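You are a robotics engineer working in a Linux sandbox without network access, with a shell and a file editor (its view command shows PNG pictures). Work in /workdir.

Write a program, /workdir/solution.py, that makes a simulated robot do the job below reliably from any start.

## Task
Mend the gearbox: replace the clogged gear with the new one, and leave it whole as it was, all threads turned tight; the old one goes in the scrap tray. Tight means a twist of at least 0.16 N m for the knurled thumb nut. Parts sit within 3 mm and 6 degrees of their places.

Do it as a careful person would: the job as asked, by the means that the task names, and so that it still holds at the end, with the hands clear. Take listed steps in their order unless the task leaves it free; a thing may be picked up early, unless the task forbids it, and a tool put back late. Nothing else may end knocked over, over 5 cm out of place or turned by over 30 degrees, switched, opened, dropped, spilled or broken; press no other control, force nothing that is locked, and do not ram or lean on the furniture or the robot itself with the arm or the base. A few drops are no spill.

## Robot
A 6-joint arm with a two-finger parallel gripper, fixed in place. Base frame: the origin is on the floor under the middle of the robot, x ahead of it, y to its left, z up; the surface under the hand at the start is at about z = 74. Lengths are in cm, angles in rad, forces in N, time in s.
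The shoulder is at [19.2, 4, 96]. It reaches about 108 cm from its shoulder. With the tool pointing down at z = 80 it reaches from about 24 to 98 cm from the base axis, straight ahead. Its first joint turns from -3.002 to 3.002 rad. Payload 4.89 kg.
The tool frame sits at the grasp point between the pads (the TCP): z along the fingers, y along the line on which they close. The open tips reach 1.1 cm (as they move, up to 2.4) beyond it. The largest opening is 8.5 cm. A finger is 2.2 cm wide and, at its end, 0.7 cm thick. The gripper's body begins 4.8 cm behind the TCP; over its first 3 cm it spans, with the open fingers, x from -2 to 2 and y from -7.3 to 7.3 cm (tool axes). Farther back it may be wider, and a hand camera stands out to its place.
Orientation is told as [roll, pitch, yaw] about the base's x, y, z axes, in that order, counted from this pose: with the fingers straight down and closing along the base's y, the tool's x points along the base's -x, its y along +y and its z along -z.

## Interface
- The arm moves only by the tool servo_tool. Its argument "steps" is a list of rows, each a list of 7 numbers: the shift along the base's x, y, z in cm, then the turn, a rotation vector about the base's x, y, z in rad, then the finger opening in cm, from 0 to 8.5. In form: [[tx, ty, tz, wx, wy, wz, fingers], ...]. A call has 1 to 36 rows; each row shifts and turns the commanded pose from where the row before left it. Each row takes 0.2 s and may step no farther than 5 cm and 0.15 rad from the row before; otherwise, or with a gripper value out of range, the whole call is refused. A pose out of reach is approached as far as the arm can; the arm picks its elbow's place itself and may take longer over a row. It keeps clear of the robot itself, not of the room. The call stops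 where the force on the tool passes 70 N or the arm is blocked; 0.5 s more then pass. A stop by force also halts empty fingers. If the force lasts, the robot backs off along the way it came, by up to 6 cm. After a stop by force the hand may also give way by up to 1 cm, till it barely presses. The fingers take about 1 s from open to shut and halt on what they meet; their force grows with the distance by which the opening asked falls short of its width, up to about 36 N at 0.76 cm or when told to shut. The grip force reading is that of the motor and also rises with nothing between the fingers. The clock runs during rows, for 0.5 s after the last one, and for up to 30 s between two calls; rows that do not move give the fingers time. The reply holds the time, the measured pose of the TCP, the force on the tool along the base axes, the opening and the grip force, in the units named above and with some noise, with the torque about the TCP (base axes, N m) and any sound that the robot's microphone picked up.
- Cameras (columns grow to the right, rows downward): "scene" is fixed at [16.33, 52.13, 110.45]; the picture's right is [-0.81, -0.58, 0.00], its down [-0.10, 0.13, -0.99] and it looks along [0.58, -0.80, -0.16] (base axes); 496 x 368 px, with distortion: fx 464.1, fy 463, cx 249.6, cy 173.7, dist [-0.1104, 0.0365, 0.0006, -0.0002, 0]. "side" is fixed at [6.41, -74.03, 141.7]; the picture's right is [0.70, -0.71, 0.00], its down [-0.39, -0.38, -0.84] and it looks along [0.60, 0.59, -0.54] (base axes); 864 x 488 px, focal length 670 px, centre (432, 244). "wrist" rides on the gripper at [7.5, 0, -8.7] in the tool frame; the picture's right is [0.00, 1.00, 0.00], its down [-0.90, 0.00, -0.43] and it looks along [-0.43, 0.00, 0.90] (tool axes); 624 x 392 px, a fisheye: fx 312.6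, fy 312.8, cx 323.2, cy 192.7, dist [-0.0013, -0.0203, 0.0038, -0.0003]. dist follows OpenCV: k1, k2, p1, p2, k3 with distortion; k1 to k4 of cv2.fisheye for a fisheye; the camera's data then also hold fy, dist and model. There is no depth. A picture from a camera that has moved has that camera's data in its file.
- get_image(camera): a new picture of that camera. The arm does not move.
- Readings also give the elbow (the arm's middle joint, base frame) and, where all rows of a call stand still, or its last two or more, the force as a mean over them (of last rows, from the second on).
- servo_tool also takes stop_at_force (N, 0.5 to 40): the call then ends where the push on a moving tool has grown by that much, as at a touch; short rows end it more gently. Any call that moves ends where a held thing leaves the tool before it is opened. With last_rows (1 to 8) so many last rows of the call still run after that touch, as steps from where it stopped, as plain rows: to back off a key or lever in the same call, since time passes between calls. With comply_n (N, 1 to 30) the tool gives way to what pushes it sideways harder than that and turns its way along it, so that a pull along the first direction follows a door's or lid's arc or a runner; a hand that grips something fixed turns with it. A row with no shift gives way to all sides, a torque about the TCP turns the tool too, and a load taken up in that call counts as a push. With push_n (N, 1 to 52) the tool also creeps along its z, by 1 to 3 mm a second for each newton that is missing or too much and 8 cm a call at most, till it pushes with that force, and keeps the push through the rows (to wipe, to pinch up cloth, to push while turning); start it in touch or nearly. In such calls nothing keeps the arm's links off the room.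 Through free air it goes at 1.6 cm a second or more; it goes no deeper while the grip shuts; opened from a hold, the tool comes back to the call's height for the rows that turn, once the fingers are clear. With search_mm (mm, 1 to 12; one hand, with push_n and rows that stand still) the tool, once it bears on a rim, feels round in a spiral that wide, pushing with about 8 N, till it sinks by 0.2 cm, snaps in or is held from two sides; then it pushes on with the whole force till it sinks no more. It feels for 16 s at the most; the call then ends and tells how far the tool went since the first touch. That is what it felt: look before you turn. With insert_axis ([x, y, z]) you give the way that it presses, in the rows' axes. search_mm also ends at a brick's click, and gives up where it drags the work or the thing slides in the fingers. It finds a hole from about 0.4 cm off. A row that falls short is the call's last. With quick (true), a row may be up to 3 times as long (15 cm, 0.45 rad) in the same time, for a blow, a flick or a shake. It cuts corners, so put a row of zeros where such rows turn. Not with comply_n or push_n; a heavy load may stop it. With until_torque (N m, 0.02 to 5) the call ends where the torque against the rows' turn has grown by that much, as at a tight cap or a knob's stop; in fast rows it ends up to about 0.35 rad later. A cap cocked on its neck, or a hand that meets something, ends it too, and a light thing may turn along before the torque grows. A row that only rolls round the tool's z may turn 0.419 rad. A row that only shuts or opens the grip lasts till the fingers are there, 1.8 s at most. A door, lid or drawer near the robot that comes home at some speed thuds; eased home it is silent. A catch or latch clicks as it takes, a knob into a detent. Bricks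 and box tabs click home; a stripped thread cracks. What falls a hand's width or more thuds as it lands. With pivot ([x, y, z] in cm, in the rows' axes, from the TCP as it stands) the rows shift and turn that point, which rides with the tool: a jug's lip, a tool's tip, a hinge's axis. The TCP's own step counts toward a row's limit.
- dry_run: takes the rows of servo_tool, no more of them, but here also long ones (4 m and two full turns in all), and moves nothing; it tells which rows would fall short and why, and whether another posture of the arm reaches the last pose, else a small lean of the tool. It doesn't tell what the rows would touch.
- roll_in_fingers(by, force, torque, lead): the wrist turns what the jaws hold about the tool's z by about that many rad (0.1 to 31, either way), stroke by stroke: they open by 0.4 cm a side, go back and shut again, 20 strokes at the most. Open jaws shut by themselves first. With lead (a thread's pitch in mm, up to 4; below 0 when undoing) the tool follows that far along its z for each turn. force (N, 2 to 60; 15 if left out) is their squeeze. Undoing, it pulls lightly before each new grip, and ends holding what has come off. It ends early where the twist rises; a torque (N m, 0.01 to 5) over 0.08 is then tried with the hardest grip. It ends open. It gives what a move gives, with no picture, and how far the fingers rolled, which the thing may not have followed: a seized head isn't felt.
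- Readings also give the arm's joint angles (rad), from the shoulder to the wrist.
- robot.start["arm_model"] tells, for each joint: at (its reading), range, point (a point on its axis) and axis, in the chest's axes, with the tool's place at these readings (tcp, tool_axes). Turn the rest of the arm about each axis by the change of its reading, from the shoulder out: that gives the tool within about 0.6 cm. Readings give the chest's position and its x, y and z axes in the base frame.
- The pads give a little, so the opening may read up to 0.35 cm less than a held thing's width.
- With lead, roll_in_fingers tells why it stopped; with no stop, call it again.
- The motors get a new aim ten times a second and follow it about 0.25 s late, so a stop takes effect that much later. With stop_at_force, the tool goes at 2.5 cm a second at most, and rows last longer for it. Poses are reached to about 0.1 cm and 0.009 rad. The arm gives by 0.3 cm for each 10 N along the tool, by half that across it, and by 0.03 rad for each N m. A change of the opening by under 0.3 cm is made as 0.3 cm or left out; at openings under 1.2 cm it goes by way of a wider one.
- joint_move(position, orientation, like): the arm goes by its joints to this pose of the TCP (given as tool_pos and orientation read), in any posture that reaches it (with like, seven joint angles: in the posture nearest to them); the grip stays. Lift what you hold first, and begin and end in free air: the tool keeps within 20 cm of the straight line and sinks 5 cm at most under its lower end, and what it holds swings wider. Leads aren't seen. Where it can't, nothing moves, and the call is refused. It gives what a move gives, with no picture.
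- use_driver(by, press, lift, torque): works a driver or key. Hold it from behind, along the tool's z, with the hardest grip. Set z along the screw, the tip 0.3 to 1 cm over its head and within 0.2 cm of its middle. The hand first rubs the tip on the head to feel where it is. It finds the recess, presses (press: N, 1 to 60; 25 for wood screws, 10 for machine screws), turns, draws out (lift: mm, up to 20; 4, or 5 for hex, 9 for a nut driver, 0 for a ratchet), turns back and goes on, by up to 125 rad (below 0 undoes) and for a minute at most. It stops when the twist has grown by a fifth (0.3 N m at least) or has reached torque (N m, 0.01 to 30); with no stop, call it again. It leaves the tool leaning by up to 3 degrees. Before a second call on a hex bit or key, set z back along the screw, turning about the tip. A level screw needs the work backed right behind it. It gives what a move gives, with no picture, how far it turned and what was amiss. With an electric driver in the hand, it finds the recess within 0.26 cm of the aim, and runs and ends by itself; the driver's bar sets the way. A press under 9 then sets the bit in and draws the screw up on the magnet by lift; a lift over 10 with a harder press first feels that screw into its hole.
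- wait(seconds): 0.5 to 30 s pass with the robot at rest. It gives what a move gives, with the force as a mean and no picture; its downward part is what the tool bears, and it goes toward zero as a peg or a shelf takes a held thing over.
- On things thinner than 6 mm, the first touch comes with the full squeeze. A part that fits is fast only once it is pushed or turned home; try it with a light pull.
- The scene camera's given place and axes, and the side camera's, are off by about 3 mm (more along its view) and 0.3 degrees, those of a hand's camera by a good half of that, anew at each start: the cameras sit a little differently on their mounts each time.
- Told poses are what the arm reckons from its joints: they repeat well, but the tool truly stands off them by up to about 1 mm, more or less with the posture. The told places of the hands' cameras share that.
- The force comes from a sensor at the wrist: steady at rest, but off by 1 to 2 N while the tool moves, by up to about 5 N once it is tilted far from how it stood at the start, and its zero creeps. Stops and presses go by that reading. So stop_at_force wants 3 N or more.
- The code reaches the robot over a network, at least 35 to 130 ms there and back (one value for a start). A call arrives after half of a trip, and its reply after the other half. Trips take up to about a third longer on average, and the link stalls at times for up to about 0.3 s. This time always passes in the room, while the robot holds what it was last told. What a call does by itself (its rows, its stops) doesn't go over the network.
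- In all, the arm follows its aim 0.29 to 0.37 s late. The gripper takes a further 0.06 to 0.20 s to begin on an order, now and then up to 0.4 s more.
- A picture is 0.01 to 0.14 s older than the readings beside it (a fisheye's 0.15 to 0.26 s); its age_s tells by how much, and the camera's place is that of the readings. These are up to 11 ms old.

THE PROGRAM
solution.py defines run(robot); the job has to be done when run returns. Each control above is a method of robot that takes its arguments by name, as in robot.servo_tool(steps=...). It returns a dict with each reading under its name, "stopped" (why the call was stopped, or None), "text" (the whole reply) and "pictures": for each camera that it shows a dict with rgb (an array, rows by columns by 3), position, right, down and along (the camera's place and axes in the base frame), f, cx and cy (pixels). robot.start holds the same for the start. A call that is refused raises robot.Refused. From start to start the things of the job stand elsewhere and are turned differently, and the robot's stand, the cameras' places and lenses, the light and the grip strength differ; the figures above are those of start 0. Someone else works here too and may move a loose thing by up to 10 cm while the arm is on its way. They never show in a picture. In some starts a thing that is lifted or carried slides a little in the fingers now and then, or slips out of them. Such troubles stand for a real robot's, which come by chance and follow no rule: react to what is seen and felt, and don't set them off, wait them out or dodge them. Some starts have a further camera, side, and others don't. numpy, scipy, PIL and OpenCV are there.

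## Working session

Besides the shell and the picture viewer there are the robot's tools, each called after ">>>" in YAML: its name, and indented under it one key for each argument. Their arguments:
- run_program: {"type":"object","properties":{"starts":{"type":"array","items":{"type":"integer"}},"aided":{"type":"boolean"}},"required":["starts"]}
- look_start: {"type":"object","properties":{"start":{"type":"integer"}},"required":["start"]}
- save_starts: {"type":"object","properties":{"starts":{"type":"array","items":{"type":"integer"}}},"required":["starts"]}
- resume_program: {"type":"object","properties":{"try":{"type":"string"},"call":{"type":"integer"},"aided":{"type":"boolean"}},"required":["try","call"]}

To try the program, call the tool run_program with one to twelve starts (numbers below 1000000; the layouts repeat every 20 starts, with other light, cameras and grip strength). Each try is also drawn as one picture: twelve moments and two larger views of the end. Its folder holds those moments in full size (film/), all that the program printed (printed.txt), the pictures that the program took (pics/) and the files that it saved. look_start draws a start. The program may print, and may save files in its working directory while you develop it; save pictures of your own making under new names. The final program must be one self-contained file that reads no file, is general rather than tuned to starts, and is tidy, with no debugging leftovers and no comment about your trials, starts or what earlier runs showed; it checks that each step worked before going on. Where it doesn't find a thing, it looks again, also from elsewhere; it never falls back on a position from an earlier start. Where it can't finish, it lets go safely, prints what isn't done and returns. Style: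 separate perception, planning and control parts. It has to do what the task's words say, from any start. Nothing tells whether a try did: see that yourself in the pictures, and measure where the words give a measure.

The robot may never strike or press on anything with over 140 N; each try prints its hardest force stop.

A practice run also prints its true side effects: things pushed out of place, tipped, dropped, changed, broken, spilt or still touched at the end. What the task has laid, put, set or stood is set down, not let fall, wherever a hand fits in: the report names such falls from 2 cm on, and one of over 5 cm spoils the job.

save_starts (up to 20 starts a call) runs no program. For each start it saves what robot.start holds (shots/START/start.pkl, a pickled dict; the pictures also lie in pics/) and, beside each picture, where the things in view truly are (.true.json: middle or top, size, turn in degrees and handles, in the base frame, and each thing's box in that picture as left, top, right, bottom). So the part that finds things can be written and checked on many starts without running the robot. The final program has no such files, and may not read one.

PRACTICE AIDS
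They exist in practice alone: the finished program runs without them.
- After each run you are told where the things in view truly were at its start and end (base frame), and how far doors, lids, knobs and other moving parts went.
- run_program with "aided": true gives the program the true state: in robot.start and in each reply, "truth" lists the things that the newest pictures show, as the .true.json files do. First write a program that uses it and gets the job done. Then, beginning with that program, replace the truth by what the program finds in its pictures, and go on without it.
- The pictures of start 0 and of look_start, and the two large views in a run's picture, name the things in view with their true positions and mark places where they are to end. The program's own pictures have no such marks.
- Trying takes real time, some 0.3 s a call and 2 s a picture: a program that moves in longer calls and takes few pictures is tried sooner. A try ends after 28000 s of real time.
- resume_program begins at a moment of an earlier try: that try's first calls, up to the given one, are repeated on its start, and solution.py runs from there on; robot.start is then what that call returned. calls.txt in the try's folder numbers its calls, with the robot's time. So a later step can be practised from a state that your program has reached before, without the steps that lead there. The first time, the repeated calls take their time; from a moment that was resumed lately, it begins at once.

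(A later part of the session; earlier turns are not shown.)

```bash
cd /workdir && cat src/c_plan.py src/d_arm.py
```

```text
# ======================================================================================
# Planning
# ======================================================================================

class Part:
    """A thing of the job and what is known of where it is."""

    def __init__(self, name, kind, seat=None, mounted=False):
        self.name, self.kind, self.mounted = name, kind, mounted
        self.seat = None if seat is None else pose_of(seat)
        self.pose = None        # where it lies loose, if that is known
        self.placed = None      # where the hand has set it down
        self.last_place = None  # where to begin looking for it

    def at(self, pose):
        return Body(self.kind.shape, pose)

    @property
    def middle(self):
        return middle_of(self.at(self.pose))

    @property
    def upright(self):
        return tilt_of(self.pose) < 0.03

    def lies_as_placed(self, pose):
        """Whether a measured pose agrees with the one, known more exactly, in which it was set down."""
        return (self.placed is not None and length((pose - self.placed)[:3, 3]) < 0.17
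                and length(turn_between(self.placed, pose)) < 0.02)


class Scene:
    """The table, the gearbox and the parts, as far as they are known."""

    def __init__(self):
        self.level = NOMINAL_TABLE
        self.frame = None
        self.stack = [Part(name, kind, seat, mounted=True) for name, kind, seat in STACK]
        self.new_gear = Part("new gear", NEW_GEAR_KIND, STACK[0][2])
        self.tray = Part("scrap tray", TRAY_KIND)
        self.parts = [*self.stack, self.new_gear, self.tray]
        self.held, self.grasp = None, None
        self.map = TableMap()

    def seat_of(self, part):
        return self.frame @ part.seat

    def gearbox_shape(self, without=None):
        return assembly(tuple(part for part in self.parts if part.mounted and part is not without))

    def is_parked(self, part):
        """Whether a loose part stands upright on the table, out of the way of the work."""
        return (part.upright and abs(part.pose[2, 3] - self.level) < 0.3
                and length((part.pose - self.frame)[:2, 3]) > 13)

    def is_in_tray(self, part):
        x, y, z = transform(inverse(self.tray.pose), part.middle)
        return abs(x) < 3.7 and abs(y) < 4.7 and z < 2.2

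    def bodies(self, without=None):
        """Everything of known place but the part named."""
        gearbox = [] if self.frame is None else [Body(self.gearbox_shape(without), self.frame)]
        return gearbox + [part.at(part.pose) for part in self.parts
                          if part.pose is not None and part is not without]


@lru_cache(maxsize=None)
def assembly(parts):
    return joined([Body(FRAME, np.eye(4))] + [part.at(part.seat) for part in parts])


def upright_tool(position, heading=0.0):
    return level_pose(*position, heading) @ FINGERS_DOWN


def heading_of(tool):
    """The hand's yaw, taken from the line on which the fingers close."""
    return np.arctan2(-tool[0, 1], tool[1, 1])


def bearing_of(tool):
    """About where the arm's first joint stands for this pose of the tool."""
    x, y, _ = transform(tool, (0, 0, -WRIST_DEPTH)) - SHOULDER
    return np.arctan2(y, x) - np.arcsin(min(1, ARM_OFFSET / np.hypot(x, y)))


def wrist_joints(tool):
    """The places of the arm's last three joints, from the hand back."""
    side = level_pose(0, 0, 0, bearing_of(tool))[:3, 1]
    link = WRIST_LINK * unit(np.cross(side, tool[:3, 2]))
    return transform(tool, (0, 0, -WRIST_DEPTH)) + np.array([0 * link, link, link - ARM_OFFSET * side])


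def arm_allows(tool):
    """Whether the pose lies inside the arm's reach and the range of its last joint."""
    last, _, first = wrist_joints(tool)
    return (length(last[:2]) > 32 and 21 < length(first - SHOULDER) < 80.8
            and abs(wrap(bearing_of(tool) - heading_of(tool))) < 2.8)


def arm_bodies(tool, opening):
    """The hand and the arm's last joints at this pose of the tool."""
    return ([Body(hand_shape(opening), tool), Body(WRIST, tool)]
            + [Body(JOINT, pose_of(joint)) for joint in wrist_joints(tool)])


def gap_between(first, second):
    """The least distance of two bodies, up to 4 cm; below zero where they overlap."""
    gap = 4.0
    if 2 * length(middle_of(first) - middle_of(second)) < length(first.shape.size) + length(second.shape.size) + 8:
        for probe, solid in ((first, second), (second, first)):
            points = transform(inverse(solid.pose) @ probe.pose, probe.shape.skeleton[::3])
            points = points[(np.abs(points - solid.shape.centre) < solid.shape.size / 2 + 4).all(1)]
            gap = solid.shape.distances(points).min(initial=gap)
    return gap


def over_table(scene, tool, width):
    """Whether the hand stays off the table, both shut to this width and a little open."""
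    return all(bottom_of(Body(shape, tool)) > scene.level + margin
               for shape, margin in ((hand_shape(width), 0.08), (hand_shape(width + SLACK), 0.03), (WRIST, 1.0)))


def over_skyline(scene, body):
    """Whether the body stays over whatever may stand beyond the open table."""
    points = transform(body.pose, body.shape.skeleton[::9])
    skyline = scene.map.skyline[scene.map.under(points)]
    return (points[:, 2] > scene.level + skyline + np.minimum(skyline, 1.5) + (body.shape is JOINT)).all()


def way_is_clear(scene, tool, opening, obstacles, margin):
    """Whether the hand can sink straight down to this pose with a margin to the obstacles."""
    overhead = raised(tool, max(0, scene.level + TRAVEL_HEIGHT - tool[2, 3]))
    return (arm_allows(tool) and arm_allows(overhead)
            and all(over_skyline(scene, body) for body in arm_bodies(tool, opening))
            and all(gap_between(body, obstacle) >= margin for height in (0, 2, 4, 7)
                    for body in arm_bodies(raised(tool, height), opening) for obstacle in obstacles))


def awkwardness(scene, tool, preferred=0.0):
    """Grows with the hand's turn from the preferred heading and its reach over unknown things."""
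    outskirts = transform(tool, [(x, y, -6) for x in (-2, 2, 6, 10) for y in (-8, -4, 0, 4, 8)])
    return abs(wrap(heading_of(tool) - preferred)) + 2 * scene.map.covered_share(outskirts)


def plan_look(scene, spot, heights, preferred=0.0):
    """The lowest pose from which the camera sees the spot between the open fingers, or None."""
    for height in heights:
        poses = [upright_tool(spot + height * UP, preferred + turn) for turn in np.arange(-4, 5) * 0.26]
        for tool in sorted(poses, key=lambda pose: awkwardness(scene, pose, preferred)):
            if way_is_clear(scene, tool, OPEN, scene.bodies(), 1.0):
                return tool
    return None


# tool: the hand's pose. grip: the part's pose in the tool frame. width: the part's width
# between the pads. opening: of the fingers on their way to it and from it.
Grasp = namedtuple("Grasp", "tool grip width opening")


def grasp_of(pose, tool, width, slack=SLACK):
    return Grasp(tool, inverse(tool) @ pose, width, round(width + slack, 2))


def usual_grasp(kind, pose, yaw, slack=SLACK):
    """The grasp from above on an upright part, turned against it by this yaw."""
    hold = kind.holds[0]
    return grasp_of(pose, pose @ upright_tool((*hold.point[:2], kind.height), yaw), hold.width, slack)


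def first_clear(scene, part, grasps):
    """The first of the grasps that the hand can reach; roomy ones go before tight ones."""
    obstacles = scene.bodies(without=part)
    for margin in (0.7, 0.25, 0.03):
        for grasp in grasps:
            if way_is_clear(scene, grasp.tool, grasp.opening, obstacles, margin):
                return grasp
    return None


def plan_upright_grasp(scene, part):
    count = 32 if part.kind.holds[0].axis is None else 2
    grasps = [(usual_grasp(part.kind, part.pose, 2 * np.pi * step / count, slack),
               2.0 * (slack < 1) + 1.5 * (part.kind.symmetry == 1) * step)
              for step in range(count) for slack in (SLACK, 0.5)]
    grasps.sort(key=lambda entry: awkwardness(scene, entry[0].tool) + entry[1])
    return first_clear(scene, part, [grasp for grasp, _ in grasps])


def closing_lines(pose, hold):
    """The directions, not far from level, in which the fingers can close on a hold."""
    if hold.axis is not None:
        return [side * pose[:3, hold.axis] for side in (-1, 1) if abs(pose[2, hold.axis]) < 0.72]
    level = unit(np.cross(UP, pose[:3, 2]) + 1e-9 * pose[:3, 0])
    lines = [Rotation.from_rotvec(step * np.pi / 8 * pose[:3, 2]).apply(level) for step in range(16)]
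    return [line for line in lines if abs(line[2]) < 0.3]


def free_grasps(scene, part):
    """All grasps of a part as it lies that stay off the table, each with its cost."""
    found = []
    for rank, hold in enumerate(part.kind.holds):
        for line in closing_lines(part.pose, hold):
            down = unit(line[2] * line - UP)
            steepest = pose_of(transform(part.pose, hold.point))
            steepest[:3, :3] = np.array([np.cross(line, down), line, down]).T
            for pitch, across, bite in product(np.arange(-4, 5) * np.pi / 12, (0, -0.5, 0.5, -0.9, 0.9),
                                               (0.7, 0.45, 0.2)):
                tool = steepest @ pose_of(turn=(0, pitch, 0)) @ pose_of((across, 0, bite - tip_reach(hold.width)))
                if over_table(scene, tool, hold.width):
                    cost = (0.1 * rank + 0.5 * pitch ** 2 + 0.8 * across ** 2 - 1.5 * bite + abs(line[2])
                            + 0.1 * abs(heading_of(tool)))
                    found.append((cost, grasp_of(part.pose, tool, hold.width)))
    return found


def touches_only_hold(part, grasp):
    hand = hand_shape(round(grasp.width + 0.4, 2))
    return all(gap_between(Body(hand, raised(grasp.tool, height)), part.at(part.pose)) > 0.08
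               for height in (0, 0.7, 1.5))


def reachable(scene, part, plans):
    """Of plans (cost, grasp, ...) for a part, those whose grasp the hand can reach, best first."""
    obstacles, plans = scene.bodies(without=part), sorted(plans, key=score_of)
    for margin, slack in ((0.5, SLACK), (0.1, 0.6)):
        for _, grasp, *rest in plans[:1500]:
            grasp = grasp._replace(opening=round(grasp.width + slack, 2))
            if touches_only_hold(part, grasp) and way_is_clear(scene, grasp.tool, grasp.opening, obstacles, margin):
                yield grasp, *rest


def turnings(scene, part):
    """Plans (cost, grasp, attitude) to take a part and set it down upright, or nearer to that."""
    tilt, plans = tilt_of(part.pose), []
    for cost, grasp in free_grasps(scene, part):
        line = grasp.tool[:3, 1]
        upturned = tilt > 2.8
        for axis in (line, -line) if upturned else (unit(np.cross(part.pose[:3, 2], UP) + 1e-9),):
            start = turned(part.pose, turn_between(pose_of(), upended(part.pose))) if upturned else part.pose
            for landing in [landing for landing in part.kind.landings if landing == 0 or landing < tilt - 0.3]:
                attitude = turned(start, ((HALF if upturned else tilt) - landing) * axis)
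                tool = resting(part.at(attitude), (0, 0, scene.level)) @ inverse(grasp.grip)
                lean = HALF - tilt_of(tool)
                if lean < 1.35 and over_table(scene, tool, grasp.width):
                    plans.append((cost + landing + 0.5 * lean ** 2, grasp, attitude))
    return plans


def upended(pose):
    """The least turn that brings a pose's z straight down."""
    return pose_of(turn=(HALF - tilt_of(pose)) * unit(np.cross(UP, pose[:3, 2]) + 1e-9))


def plan_drag(scene, part):
    """A pose at which the shut fingertips press on a part, and a shift that draws it into the open."""
    obstacles = scene.bodies(without=part)

    def room(shift):
        bodies = [part.at(shifted(part.pose, share * shift)) for share in (0.1, 0.3, 0.6, 1)]
        return (sum(min(gap_between(body, obstacle) for obstacle in obstacles) for body in bodies)
                - scene.map.skyline[scene.map.under(part.middle + 2 * shift)])

    shift = max((level_pose(0, 0, 0, step * np.pi / 6)[:3, 0] * 7 for step in range(12)), key=room)
    for heading in sorted(np.arange(-6, 7) * np.pi / 8, key=abs):
        tool = upright_tool(part.middle + (tip_reach(0) + 0.4) * UP, heading)
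        if all(way_is_clear(scene, shifted(tool, share * shift), 0, obstacles, 0.1) for share in (0, 0.5, 1)):
            return tool, shift
    return None


def seated_tool(scene, part, grip):
    """The hand's pose at which the part, so gripped, sits in its seat."""
    symmetry, preferred = part.kind.symmetry, yaw_of(scene.frame) + part.kind.seat_yaw
    tools = [scene.seat_of(part) @ level_pose(0, 0, 0, 2 * np.pi * step / symmetry) @ inverse(grip)
             for step in range(symmetry)]
    return min(tools, key=lambda tool: abs(wrap(heading_of(tool) - preferred)))


def plan_parking(scene, part, grasp, attitude, headings=(0,), distance=15):
    """The hand's pose at which the part rests in this attitude on a free spot of the table, with
    the hand at the first of the headings that is possible; or None."""
    cells, obstacles = scene.map.cells.reshape(-1, 2), scene.bodies(without=part)
    offset = cells - scene.frame[:2, 3]
    cost = np.linalg.norm(offset, axis=1) + 2 * np.maximum(offset[:, 0] + 3, 0)
    in_reach = (np.linalg.norm(cells, axis=1) > 44) & (np.linalg.norm(offset, axis=1) > distance)
    for spare in (4.5, 3.0, 1.5):
        room = length(part.kind.shape.size[:2]) / 2 + spare
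        spots = np.flatnonzero(in_reach & (scene.map.room().ravel() > room + 1.0))
        for obstacle in obstacles:
            points = np.c_[cells[spots], np.full(len(spots), scene.level + 0.7)]
            spots = spots[obstacle.shape.distances(transform(inverse(obstacle.pose), points)).min(1) > room]
        for heading, index in product(headings, spots[np.argsort(cost[spots])][:2000:10]):
            pose = turned(attitude, (heading - heading_of(attitude @ inverse(grasp.grip))) * UP)
            tool = resting(part.at(pose), (*cells[index], scene.level)) @ inverse(grasp.grip)
            if way_is_clear(scene, tool, grasp.opening, obstacles, 1.0):
                return tool
    return None


def spiral(radii):
    """Sideways offsets to try in turn: none, then rings of these radii."""
    yield np.zeros(3)
    for radius in radii:
        count = int(np.ceil(2 * np.pi * radius / 0.19))
        for angle in 2 * np.pi * np.arange(count) / count:
            yield radius * np.array([np.cos(angle), np.sin(angle), 0])


def crossing_height(scene, start, target):
    """The height of the TCP at which the hand, with what it holds, can cross between two poses."""
    height = TRAVEL_HEIGHT
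    if scene.held and min(map(tilt_of, (scene.grasp.grip, start, target))) < 3.0:
        height += max(0, 0.85 * length(scene.held.kind.shape.size) - 3)
    skyline = scene.map.skyline[scene.map.under(np.linspace(start[:3, 3], target[:3, 3], 30))].max()
    return scene.level + max(height, min(skyline + 10, scene.map.TALLEST + 4))


def viewpoints(scene, centre):
    """Poses from which to look for something near the centre: from over it, then from around it."""
    for height, radius, count in ((20, 0, 1), (22, 11, 5), (33, 24, 6)):
        for angle in 1 + np.arange(count) * 2 * np.pi / count:
            spot = np.array([*centre[:2], scene.level]) + radius * np.array([np.cos(angle), np.sin(angle), 0])
            spot[:2] *= np.clip(length(spot[:2]), 40, 84) / length(spot[:2])
            tool = plan_look(scene, spot, (height, 33))
            if tool is not None:
                yield tool


# ======================================================================================
# Control
# ======================================================================================

class Setback(Exception):
    """A step went wrong, but another attempt may succeed."""


class Dropped(Setback):
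    """The part has left the fingers."""


class Failure(Exception):
    """The job can't go on."""


class Missing(Failure):
    """A thing can't be found."""


class Arm:
    """Moves the hand to poses. The robot takes steps, so this keeps count of its aim."""

    ROLL_LIMIT = 2.85

    def __init__(self, robot):
        self.robot, self.reading = robot, robot.start
        self.aim, self.opening = self.pose, OPEN
        self.held_width = None

    @property
    def pose(self):
        turn = Rotation.from_euler("xyz", self.reading["orientation"]).as_rotvec()
        return pose_of(self.reading["tool_pos"], turn) @ FINGERS_DOWN

    @property
    def height(self):
        return self.reading["tool_pos"][2]

    @property
    def roll(self):
        return self.reading["joint angles"][-1]

    @property
    def width(self):
        return self.reading["gripper_width"]

    @property
    def twist(self):
        """The torque with which a thread resists being tightened."""
        return self.reading["ft_torque"][2]

    def rows_along(self, poses):
        return [[float(value) for value in (*(end - start)[:3, 3], *turn_between(start, end), self.opening)]
                for start, end in zip([self.aim, *poses], poses)]

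    def follow(self, poses, **stops):
        """Runs through the poses, one a row, and tells whether something stopped the hand."""
        for first in range(0, len(poses), 36):
            batch = poses[first:first + 36]
            self.reading = self.robot.servo_tool(steps=self.rows_along(batch), **stops)
            self.aim = batch[-1]
            stopped = bool(self.reading["stopped"])
            if stopped:
                self.settle_aim()
            if self.held_width and (self.width < self.held_width - 0.6 or self.reports_loss()):
                self.held_width = None
                raise Dropped("it slipped out of the fingers")
            if stopped:
                return True
        return False

    def reports_loss(self):
        return "left the tool" in (self.reading["stopped"] or "")

    def settle_aim(self):
        """After a touch the aim is where the hand stands, at least in height."""
        self.aim = raised(self.aim, self.height - self.aim[2, 3])
        if length((self.pose - self.aim)[:3, 3]) > 0.2 or length(turn_between(self.aim, self.pose)) > 0.03:
            self.aim = self.pose

    def path_to(self, target, step):
        """Poses on the straight way to the target; the wrist turns the way that its range allows."""
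        start = self.aim
        swing = wrap(heading_of(target) - heading_of(start))
        roll = self.roll + bearing_of(target) - bearing_of(start) - swing
        swing += 2 * np.pi * np.round(roll / (2 * np.pi))
        lean = turn_between(turned(start, swing * UP), target)
        shift = (target - start)[:3, 3]
        count = int(1.3 * max(length(shift) / step, (abs(swing) + length(lean)) / 0.14)) + 1
        shares = np.arange(1, count + 1) / count
        shares -= 0.28 * np.sin(2 * np.pi * shares) / (2 * np.pi)
        return [shifted(turned(turned(turned(start, swing * UP), share * lean), (share - 1) * swing * UP),
                        share * shift) for share in shares]

    def move(self, target, step=3.0):
        """A move through free air that ends at rest."""
        if self.follow(self.path_to(target, step) + [target] * 2):
            raise Setback(f"the hand was stopped on its way ({self.reading['stopped']})")
        # The hand lands a little off its aim at random, so only a share of the miss is believed.
        miss = (self.pose - self.aim)[:3, 3]
        share = 0.3 if length(miss) < 0.25 else 1.0
        self.aim = shifted(turned(self.aim, share * turn_between(self.aim, self.pose)), share * miss)
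        if length(miss) > 1.0:
            raise Setback("the arm fell short of its goal")

    def feel(self, height, force, step=0.15):
        """Moves straight up or down to a height and tells whether it met that force on the way."""
        way = height - self.aim[2, 3]
        count = int(abs(way) / step) + 1
        return self.follow([raised(self.aim, way * (row + 1) / count) for row in range(count)],
                           stop_at_force=force)

    def spin(self, angle, shift=0 * UP, **stops):
        """Turns the hand about the vertical and tells whether a torque stopped it."""
        count = int(abs(angle) / 0.4) + 1
        stopped = self.follow([shifted(turned(self.aim, share * angle * UP), share * shift)
                               for share in np.arange(1, count + 1) / count], **stops)
        if stopped:
            self.aim = self.pose
        return stopped

    def open(self, opening):
        self.opening, self.held_width = opening, None
        self.follow([self.aim])
        self.settle_aim()

    def grip(self, width):
        """Shuts the fingers on something of about this width."""
        self.opening = 0.0
        self.follow([self.aim])
        if self.reading["gripper_force"] < 10 or self.width > width + 0.25:
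            self.follow([self.aim] * 4)
        if not -0.4 < self.width - width < 0.25:
            raise Setback(f"the fingers shut to {self.width} cm instead of {width} cm")
        self.held_width = self.width

    def picture(self):
        return self.robot.get_image(camera="wrist")["pictures"]["wrist"]
```

```bash
cd /workdir && sed -n 1,290p src/e_job.py
```

```text
class Lookout:
    """Takes the hand camera to where it sees things, and enters them in the scene."""

    def __init__(self, arm, scene):
        self.arm, self.scene, self.mount = arm, scene, Mount()
        self.survey = []

    def travel(self, target):
        """Up, across and down to a pose, clear of everything on the table."""
        arm, safe = self.arm, crossing_height(self.scene, self.arm.aim, target)
        if length((target - arm.aim)[:2, 3]) > 1.5 or length(turn_between(arm.aim, target)) > 0.3:
            if arm.aim[2, 3] < safe - 0.3:
                arm.move(raised(arm.aim, safe - arm.aim[2, 3]))
            if target[2, 3] < safe - 0.3:
                arm.move(raised(target, safe - target[2, 3]))
        arm.move(target)

    def look(self, tool=None):
        """A view from this pose, or else from where the hand is."""
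        arm, scene = self.arm, self.scene
        if tool is not None:
            if scene.held is None:
                arm.opening = OPEN
            self.travel(tool)
        hand = Body(hand_shape(round(arm.width, 1)), arm.pose)
        carried = [scene.held.at(arm.pose @ scene.grasp.grip)] if scene.held else []
        view = View(arm.picture(), self.mount, hand, carried)
        scene.map.update(view, scene.level, scene.bodies())
        return view

    def find_gearbox(self):
        """Looks over the table until the gearbox shows, then measures it from all round."""
        scene, shape = self.scene, self.scene.gearbox_shape()
        overviews = [upright_tool((x, y, scene.level + 36)) for x in (58, 75) for y in (-15, 20, -50)]
        for tool in [None, *overviews]:
            view = self.look(tool)
            for point in suspects(view, shape, GREEN, [], scene.level):
                seen = seen_on_table(view, shape, GREEN, attitudes([0], 1), scene.level, [], point)
                if seen and seen.edges > 0.8 and self.measure_gearbox(Body(shape, seen.pose)):
                    return
        raise Missing("the gearbox wasn't found")

    def measure_gearbox(self, body):
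        """Fits the gearbox, and the camera's mount with it, to views from several sides."""
        scene, views = self.scene, []
        for back, height, heading in ((0, 34, 0), (0, 18, -1.6), (2, 18, 1.6), (0, 18, 0)):
            offset = transform(level_pose(0, 0, 0, heading), (-back, 0, height))
            views.append(self.look(upright_tool(body.pose[:3, 3] + offset, heading)))
            body = body._replace(pose=fit_pose(views, body, [], (0.7, 0.7, 0.7, 1e-4, 1e-4, 0.05),
                                               reaches=(8, 5, 3, 2), learn=len(views) > 1))
            if edge_support(views[-1:], body, []) < 0.7:
                return False
            scene.frame, scene.level = body.pose, body.pose[2, 3]
        self.survey = views
        return True

    def adopt_level(self, level):
        """Brings the camera's mount into line with the height at which the table was felt."""
        scene = self.scene
        body = Body(scene.gearbox_shape(), raised(scene.frame, level - scene.level))
        scene.frame = fit_pose(self.survey, body, [], (0.3, 0.3, 0.01, 1e-4, 1e-4, 0.02), learn=True)
        scene.level = scene.frame[2, 3]

    def on_seat(self, view, part, rises):
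        """The best sighting of a part on its studs or shaft, about one of these heights over its seat."""
        seat, others = self.scene.seat_of(part), self.scene.bodies(without=part)
        return max((sighting([view], part.at(raised(seat, rise)), others, spread=ON_STUDS) for rise in rises),
                   key=lambda seen: seen.edges)

    def over_seat(self, part):
        """Looks for the part anywhere on its studs or shaft; gives the sighting and if it is seated."""
        scene, kind, seat = self.scene, part.kind, self.scene.seat_of(part)
        view = self.look(upright_tool((*seat[:2, 3], scene.level + TRAVEL_HEIGHT), yaw_of(seat) + kind.seat_yaw))
        seen = self.on_seat(view, part, np.arange(0, kind.entry - part.seat[2, 3] + 0.3, 0.7))
        return seen, (seen.pose - seat)[2, 3] < (0.7 if kind is NUT_KIND else 0.4)

    def in_fingers(self):
        """Whether the held part still sits in the fingers as it was taken."""
        view = self.look()
        (expected,), view.carried = view.carried, ()
        seen = sighting([view], expected, self.scene.bodies(), spread=IN_FINGERS, axes=view.hand.pose[:3, :3])
        slide = middle_of(expected._replace(pose=seen.pose)) - middle_of(expected)
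        sight = unit(middle_of(expected) - view.eye)
        # Its distance from the camera is judged less surely than its place in the picture.
        return (convincing(seen) and length(slide - 0.5 * (slide @ sight) * sight) < 0.2
                and length(turn_between(expected.pose, seen.pose)) < 0.06)

    def leads(self, view, part, near, radius):
        """The points within the radius at which the view may show the part, the near and low first."""
        scene = self.scene
        points = suspects(view, part.kind.shape, part.kind.paint, scene.bodies(without=part), scene.level)
        return sorted((point for point in points if length((point - near)[:2]) < radius
                       and scene.map.skyline[scene.map.under(point)] < 5),
                      key=lambda point: length((point - near)[:2]) + point[2])

    def spot(self, view, part, near, radius):
        """The best sighting of the part standing upright on the table within the radius, or None."""
        kind, scene = part.kind, self.scene
        seen = [seen_on_table(view, kind.shape, kind.paint, attitudes([0], kind.symmetry), scene.level,
                              scene.bodies(without=part), point)
                for point in self.leads(view, part, near, radius)[:5]]
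        return max(filter(None, seen), key=merit, default=None)

    def close_view(self, part, point, heading=0.0):
        """A view of a point where the part may lie, or None if the hand can't get there."""
        heights = (TRAVEL_HEIGHT - 1, 22, 32) if part is self.scene.tray else (6, 9, 12, 16, 22)
        tool = plan_look(self.scene, point, heights, heading)
        return None if tool is None else self.look(tool)

    def confirm(self, part):
        """Looks closely at where the part should be; it may turn out to stand near by."""
        for _ in range(4):
            middle = part.middle
            view = self.close_view(part, middle)
            if view is None:
                return False
            seen = sighting([view], part.at(part.pose), self.scene.bodies(without=part))
            if seen.edges < 0.85 or not convincing(seen):
                rival = self.spot(view, part, middle, 14)
                if rival and (not convincing(seen) or rival.edges > seen.edges + 0.08):
                    seen = rival
            as_placed = part.lies_as_placed(seen.pose)
            if not convincing(seen) or (seen.edges < 0.72 and not as_placed):
                return False
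            part.pose = part.placed if as_placed else seen.pose
            if length(part.middle - middle) < 1.2:
                return True
        return False

    def inspect(self, part, point):
        """Looks at a point from three sides and tells whether the part lies there, in whatever way."""
        first = self.close_view(part, point)
        leads = sorted(self.leads(first, part, point, 7) if first else [], key=lambda lead: length(lead - point))
        if not leads:
            return False
        if part is self.scene.tray:
            seen = self.spot(first, part, point, 7)
        else:
            views = [first, *filter(None, [self.close_view(part, leads[0], heading) for heading in (-1.7, 1.7)])]
            seen = seen_anyhow(views, part.kind, self.scene.level, self.scene.bodies(without=part), leads[0])
        part.pose = seen.pose if seen else None
        return seen is not None

    def locate(self, part):
        """Finds a loose part: where it should be, back on its seat, or anywhere round that place."""
        scene = self.scene
        if part.pose is not None:
            part.last_place = part.middle
            if self.confirm(part):
                return
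        part.pose = None
        if part.seat is not None and length((part.last_place - scene.seat_of(part)[:3, 3])[:2]) < 3:
            seen, seated = self.over_seat(part)
            if seen.edges > 0.75 and seated:
                part.mounted = True
                raise Setback("it lies on its seat")
            if seen.edges > 0.75:
                part.pose = seen.pose
                return
        for _ in range(2):
            tried = []
            for tool in viewpoints(scene, part.last_place):
                leads = [point for point in self.leads(self.look(tool), part, part.last_place, 60)
                         if all(length((point - other)[:2]) > 2.5 for other in tried)]
                for point in leads[:3]:
                    tried.append(point)
                    if self.inspect(part, point):
                        return
        raise Missing(f"the {part.name} wasn't found")


class Job:
    """The steps of the repair."""

    ATTEMPTS, STROKE_RISE = 8, 0.09
    TIGHT, AMPLY_TIGHT = 0.21, 0.25  # in N m: 0.16 is asked, and the readings are noisy

    def __init__(self, robot):
        self.arm, self.scene = Arm(robot), Scene()
        self.lookout = Lookout(self.arm, self.scene)
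        self.travel = self.lookout.travel
        old_gear, *others = self.scene.stack
        self.steps = ([("find the things", self.survey, None)]
                      + [(f"take off the {part.name}", self.remove, part) for part in others[::-1]]
                      + [("scrap the clogged gear", self.try_to_scrap, old_gear)]
                      + [(f"fit the {part.name}", self.fit, part) for part in [self.scene.new_gear, *others]]
                      + [("see that the clogged gear is in the tray", self.scrap, old_gear)])

    def do(self):
        while self.steps:
            title, action, part = self.steps[0]
            self.persist(title, action, part)
            self.steps.pop(0)
        self.withdraw()

    def persist(self, title, action, part):
        for _ in range(self.ATTEMPTS):
            try:
                return action(part)
            except Dropped as trouble:
                print(f"{title}: {trouble}")
                self.note_drop()
            except Setback as trouble:
                print(f"{title}: {trouble}")
                if self.scene.held is None or self.scene.held.mounted:
                    self.scene.held = None
                    self.arm.open(min(OPEN, self.arm.width + SLACK))
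        raise Failure(f"no success in {self.ATTEMPTS} attempts")

    def note_drop(self):
        part = self.scene.held
        part.mounted, part.pose, part.last_place = False, None, self.arm.pose[:3, 3]
        self.let_go()

    def withdraw(self):
        self.travel(raised(self.arm.aim, max(0, self.scene.level + 28 - self.arm.height)))

    # ---- finding the things

    def survey(self, _):
        scene, lookout = self.scene, self.lookout
        lookout.find_gearbox()
        lookout.adopt_level(self.feel_table())
        for part in (scene.tray, scene.new_gear):
            part.last_place = scene.frame[:3, 3]
            seen = next(filter(None, (lookout.spot(view, part, part.last_place, 45)
                                      for view in lookout.survey[::-1])), None)
            if seen:
                part.pose = seen.pose
            else:
                lookout.locate(part)

    def feel_table(self):
        """Touches a bare spot with the fingertips and returns the table's height."""
        arm, scene, opening = self.arm, self.scene, 2.4
        nut = scene.stack[-1]
        tool = plan_parking(scene, nut, usual_grasp(nut.kind, np.eye(4), 0), np.eye(4))
        if tool is None:
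            raise Failure("there is no free spot on the table")
        touch = scene.level + tip_reach(opening)
        arm.opening = opening
        self.travel(raised(tool, touch + 1.0 - tool[2, 3]))
        if not arm.feel(touch - 1.0, 3, step=0.08):
            raise Setback("the table wasn't felt")
        level = arm.height - tip_reach(opening)
        arm.move(raised(arm.aim, 2))
        return level

    # ---- taking and setting down

    def close_on(self, part, grasp):
        """Brings the open fingers down round a part and grips it."""
        arm, scene, tool = self.arm, self.scene, grasp.tool
        above = raised(tool, max(2.5, min(5.0, arm.height - tool[2, 3])))
        if part.mounted:
            above = raised(tool, scene.level + TRAVEL_HEIGHT - 1 - tool[2, 3])
        arm.opening = grasp.opening
        self.travel(above)
        if abs(arm.width - grasp.opening) > 0.35:
            arm.follow([arm.aim] * 5)
        if arm.feel(tool[2, 3], 6, step=0.4) and arm.height > tool[2, 3] + 0.25:
            raise Setback("the fingers met something on their way down")
        arm.grip(grasp.width)
        # The fingers centre the part along the line on which they close, but not across it.
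        miss = (arm.pose - tool)[:3, 3] @ tool[:3, 0]
        scene.held, scene.grasp = part, grasp._replace(grip=shifted(grasp.grip, (-miss, 0, 0)))

    def put_back(self, reason):
        self.arm.feel(self.scene.grasp.tool[2, 3], 4)
        self.let_go()
        raise Setback(reason)

    def lift(self, height):
        """Draws the held part straight up, off whatever it sits on."""
        if self.arm.feel(height, 15, step=0.4):
            self.put_back("it didn't come free")

    def let_go(self):
        self.scene.held = None
        self.arm.open(self.scene.grasp.opening)

    def separate(self, part):
        """Lifts a mounted part a little and checks that those under it stay where they are."""
        scene, rise = self.scene, 1.1
        self.lift(self.arm.aim[2, 3] + rise)
        part.mounted = False
        if part.kind is WHEEL_KIND:
            for angle in (0.2, -0.4, 0.2):
```

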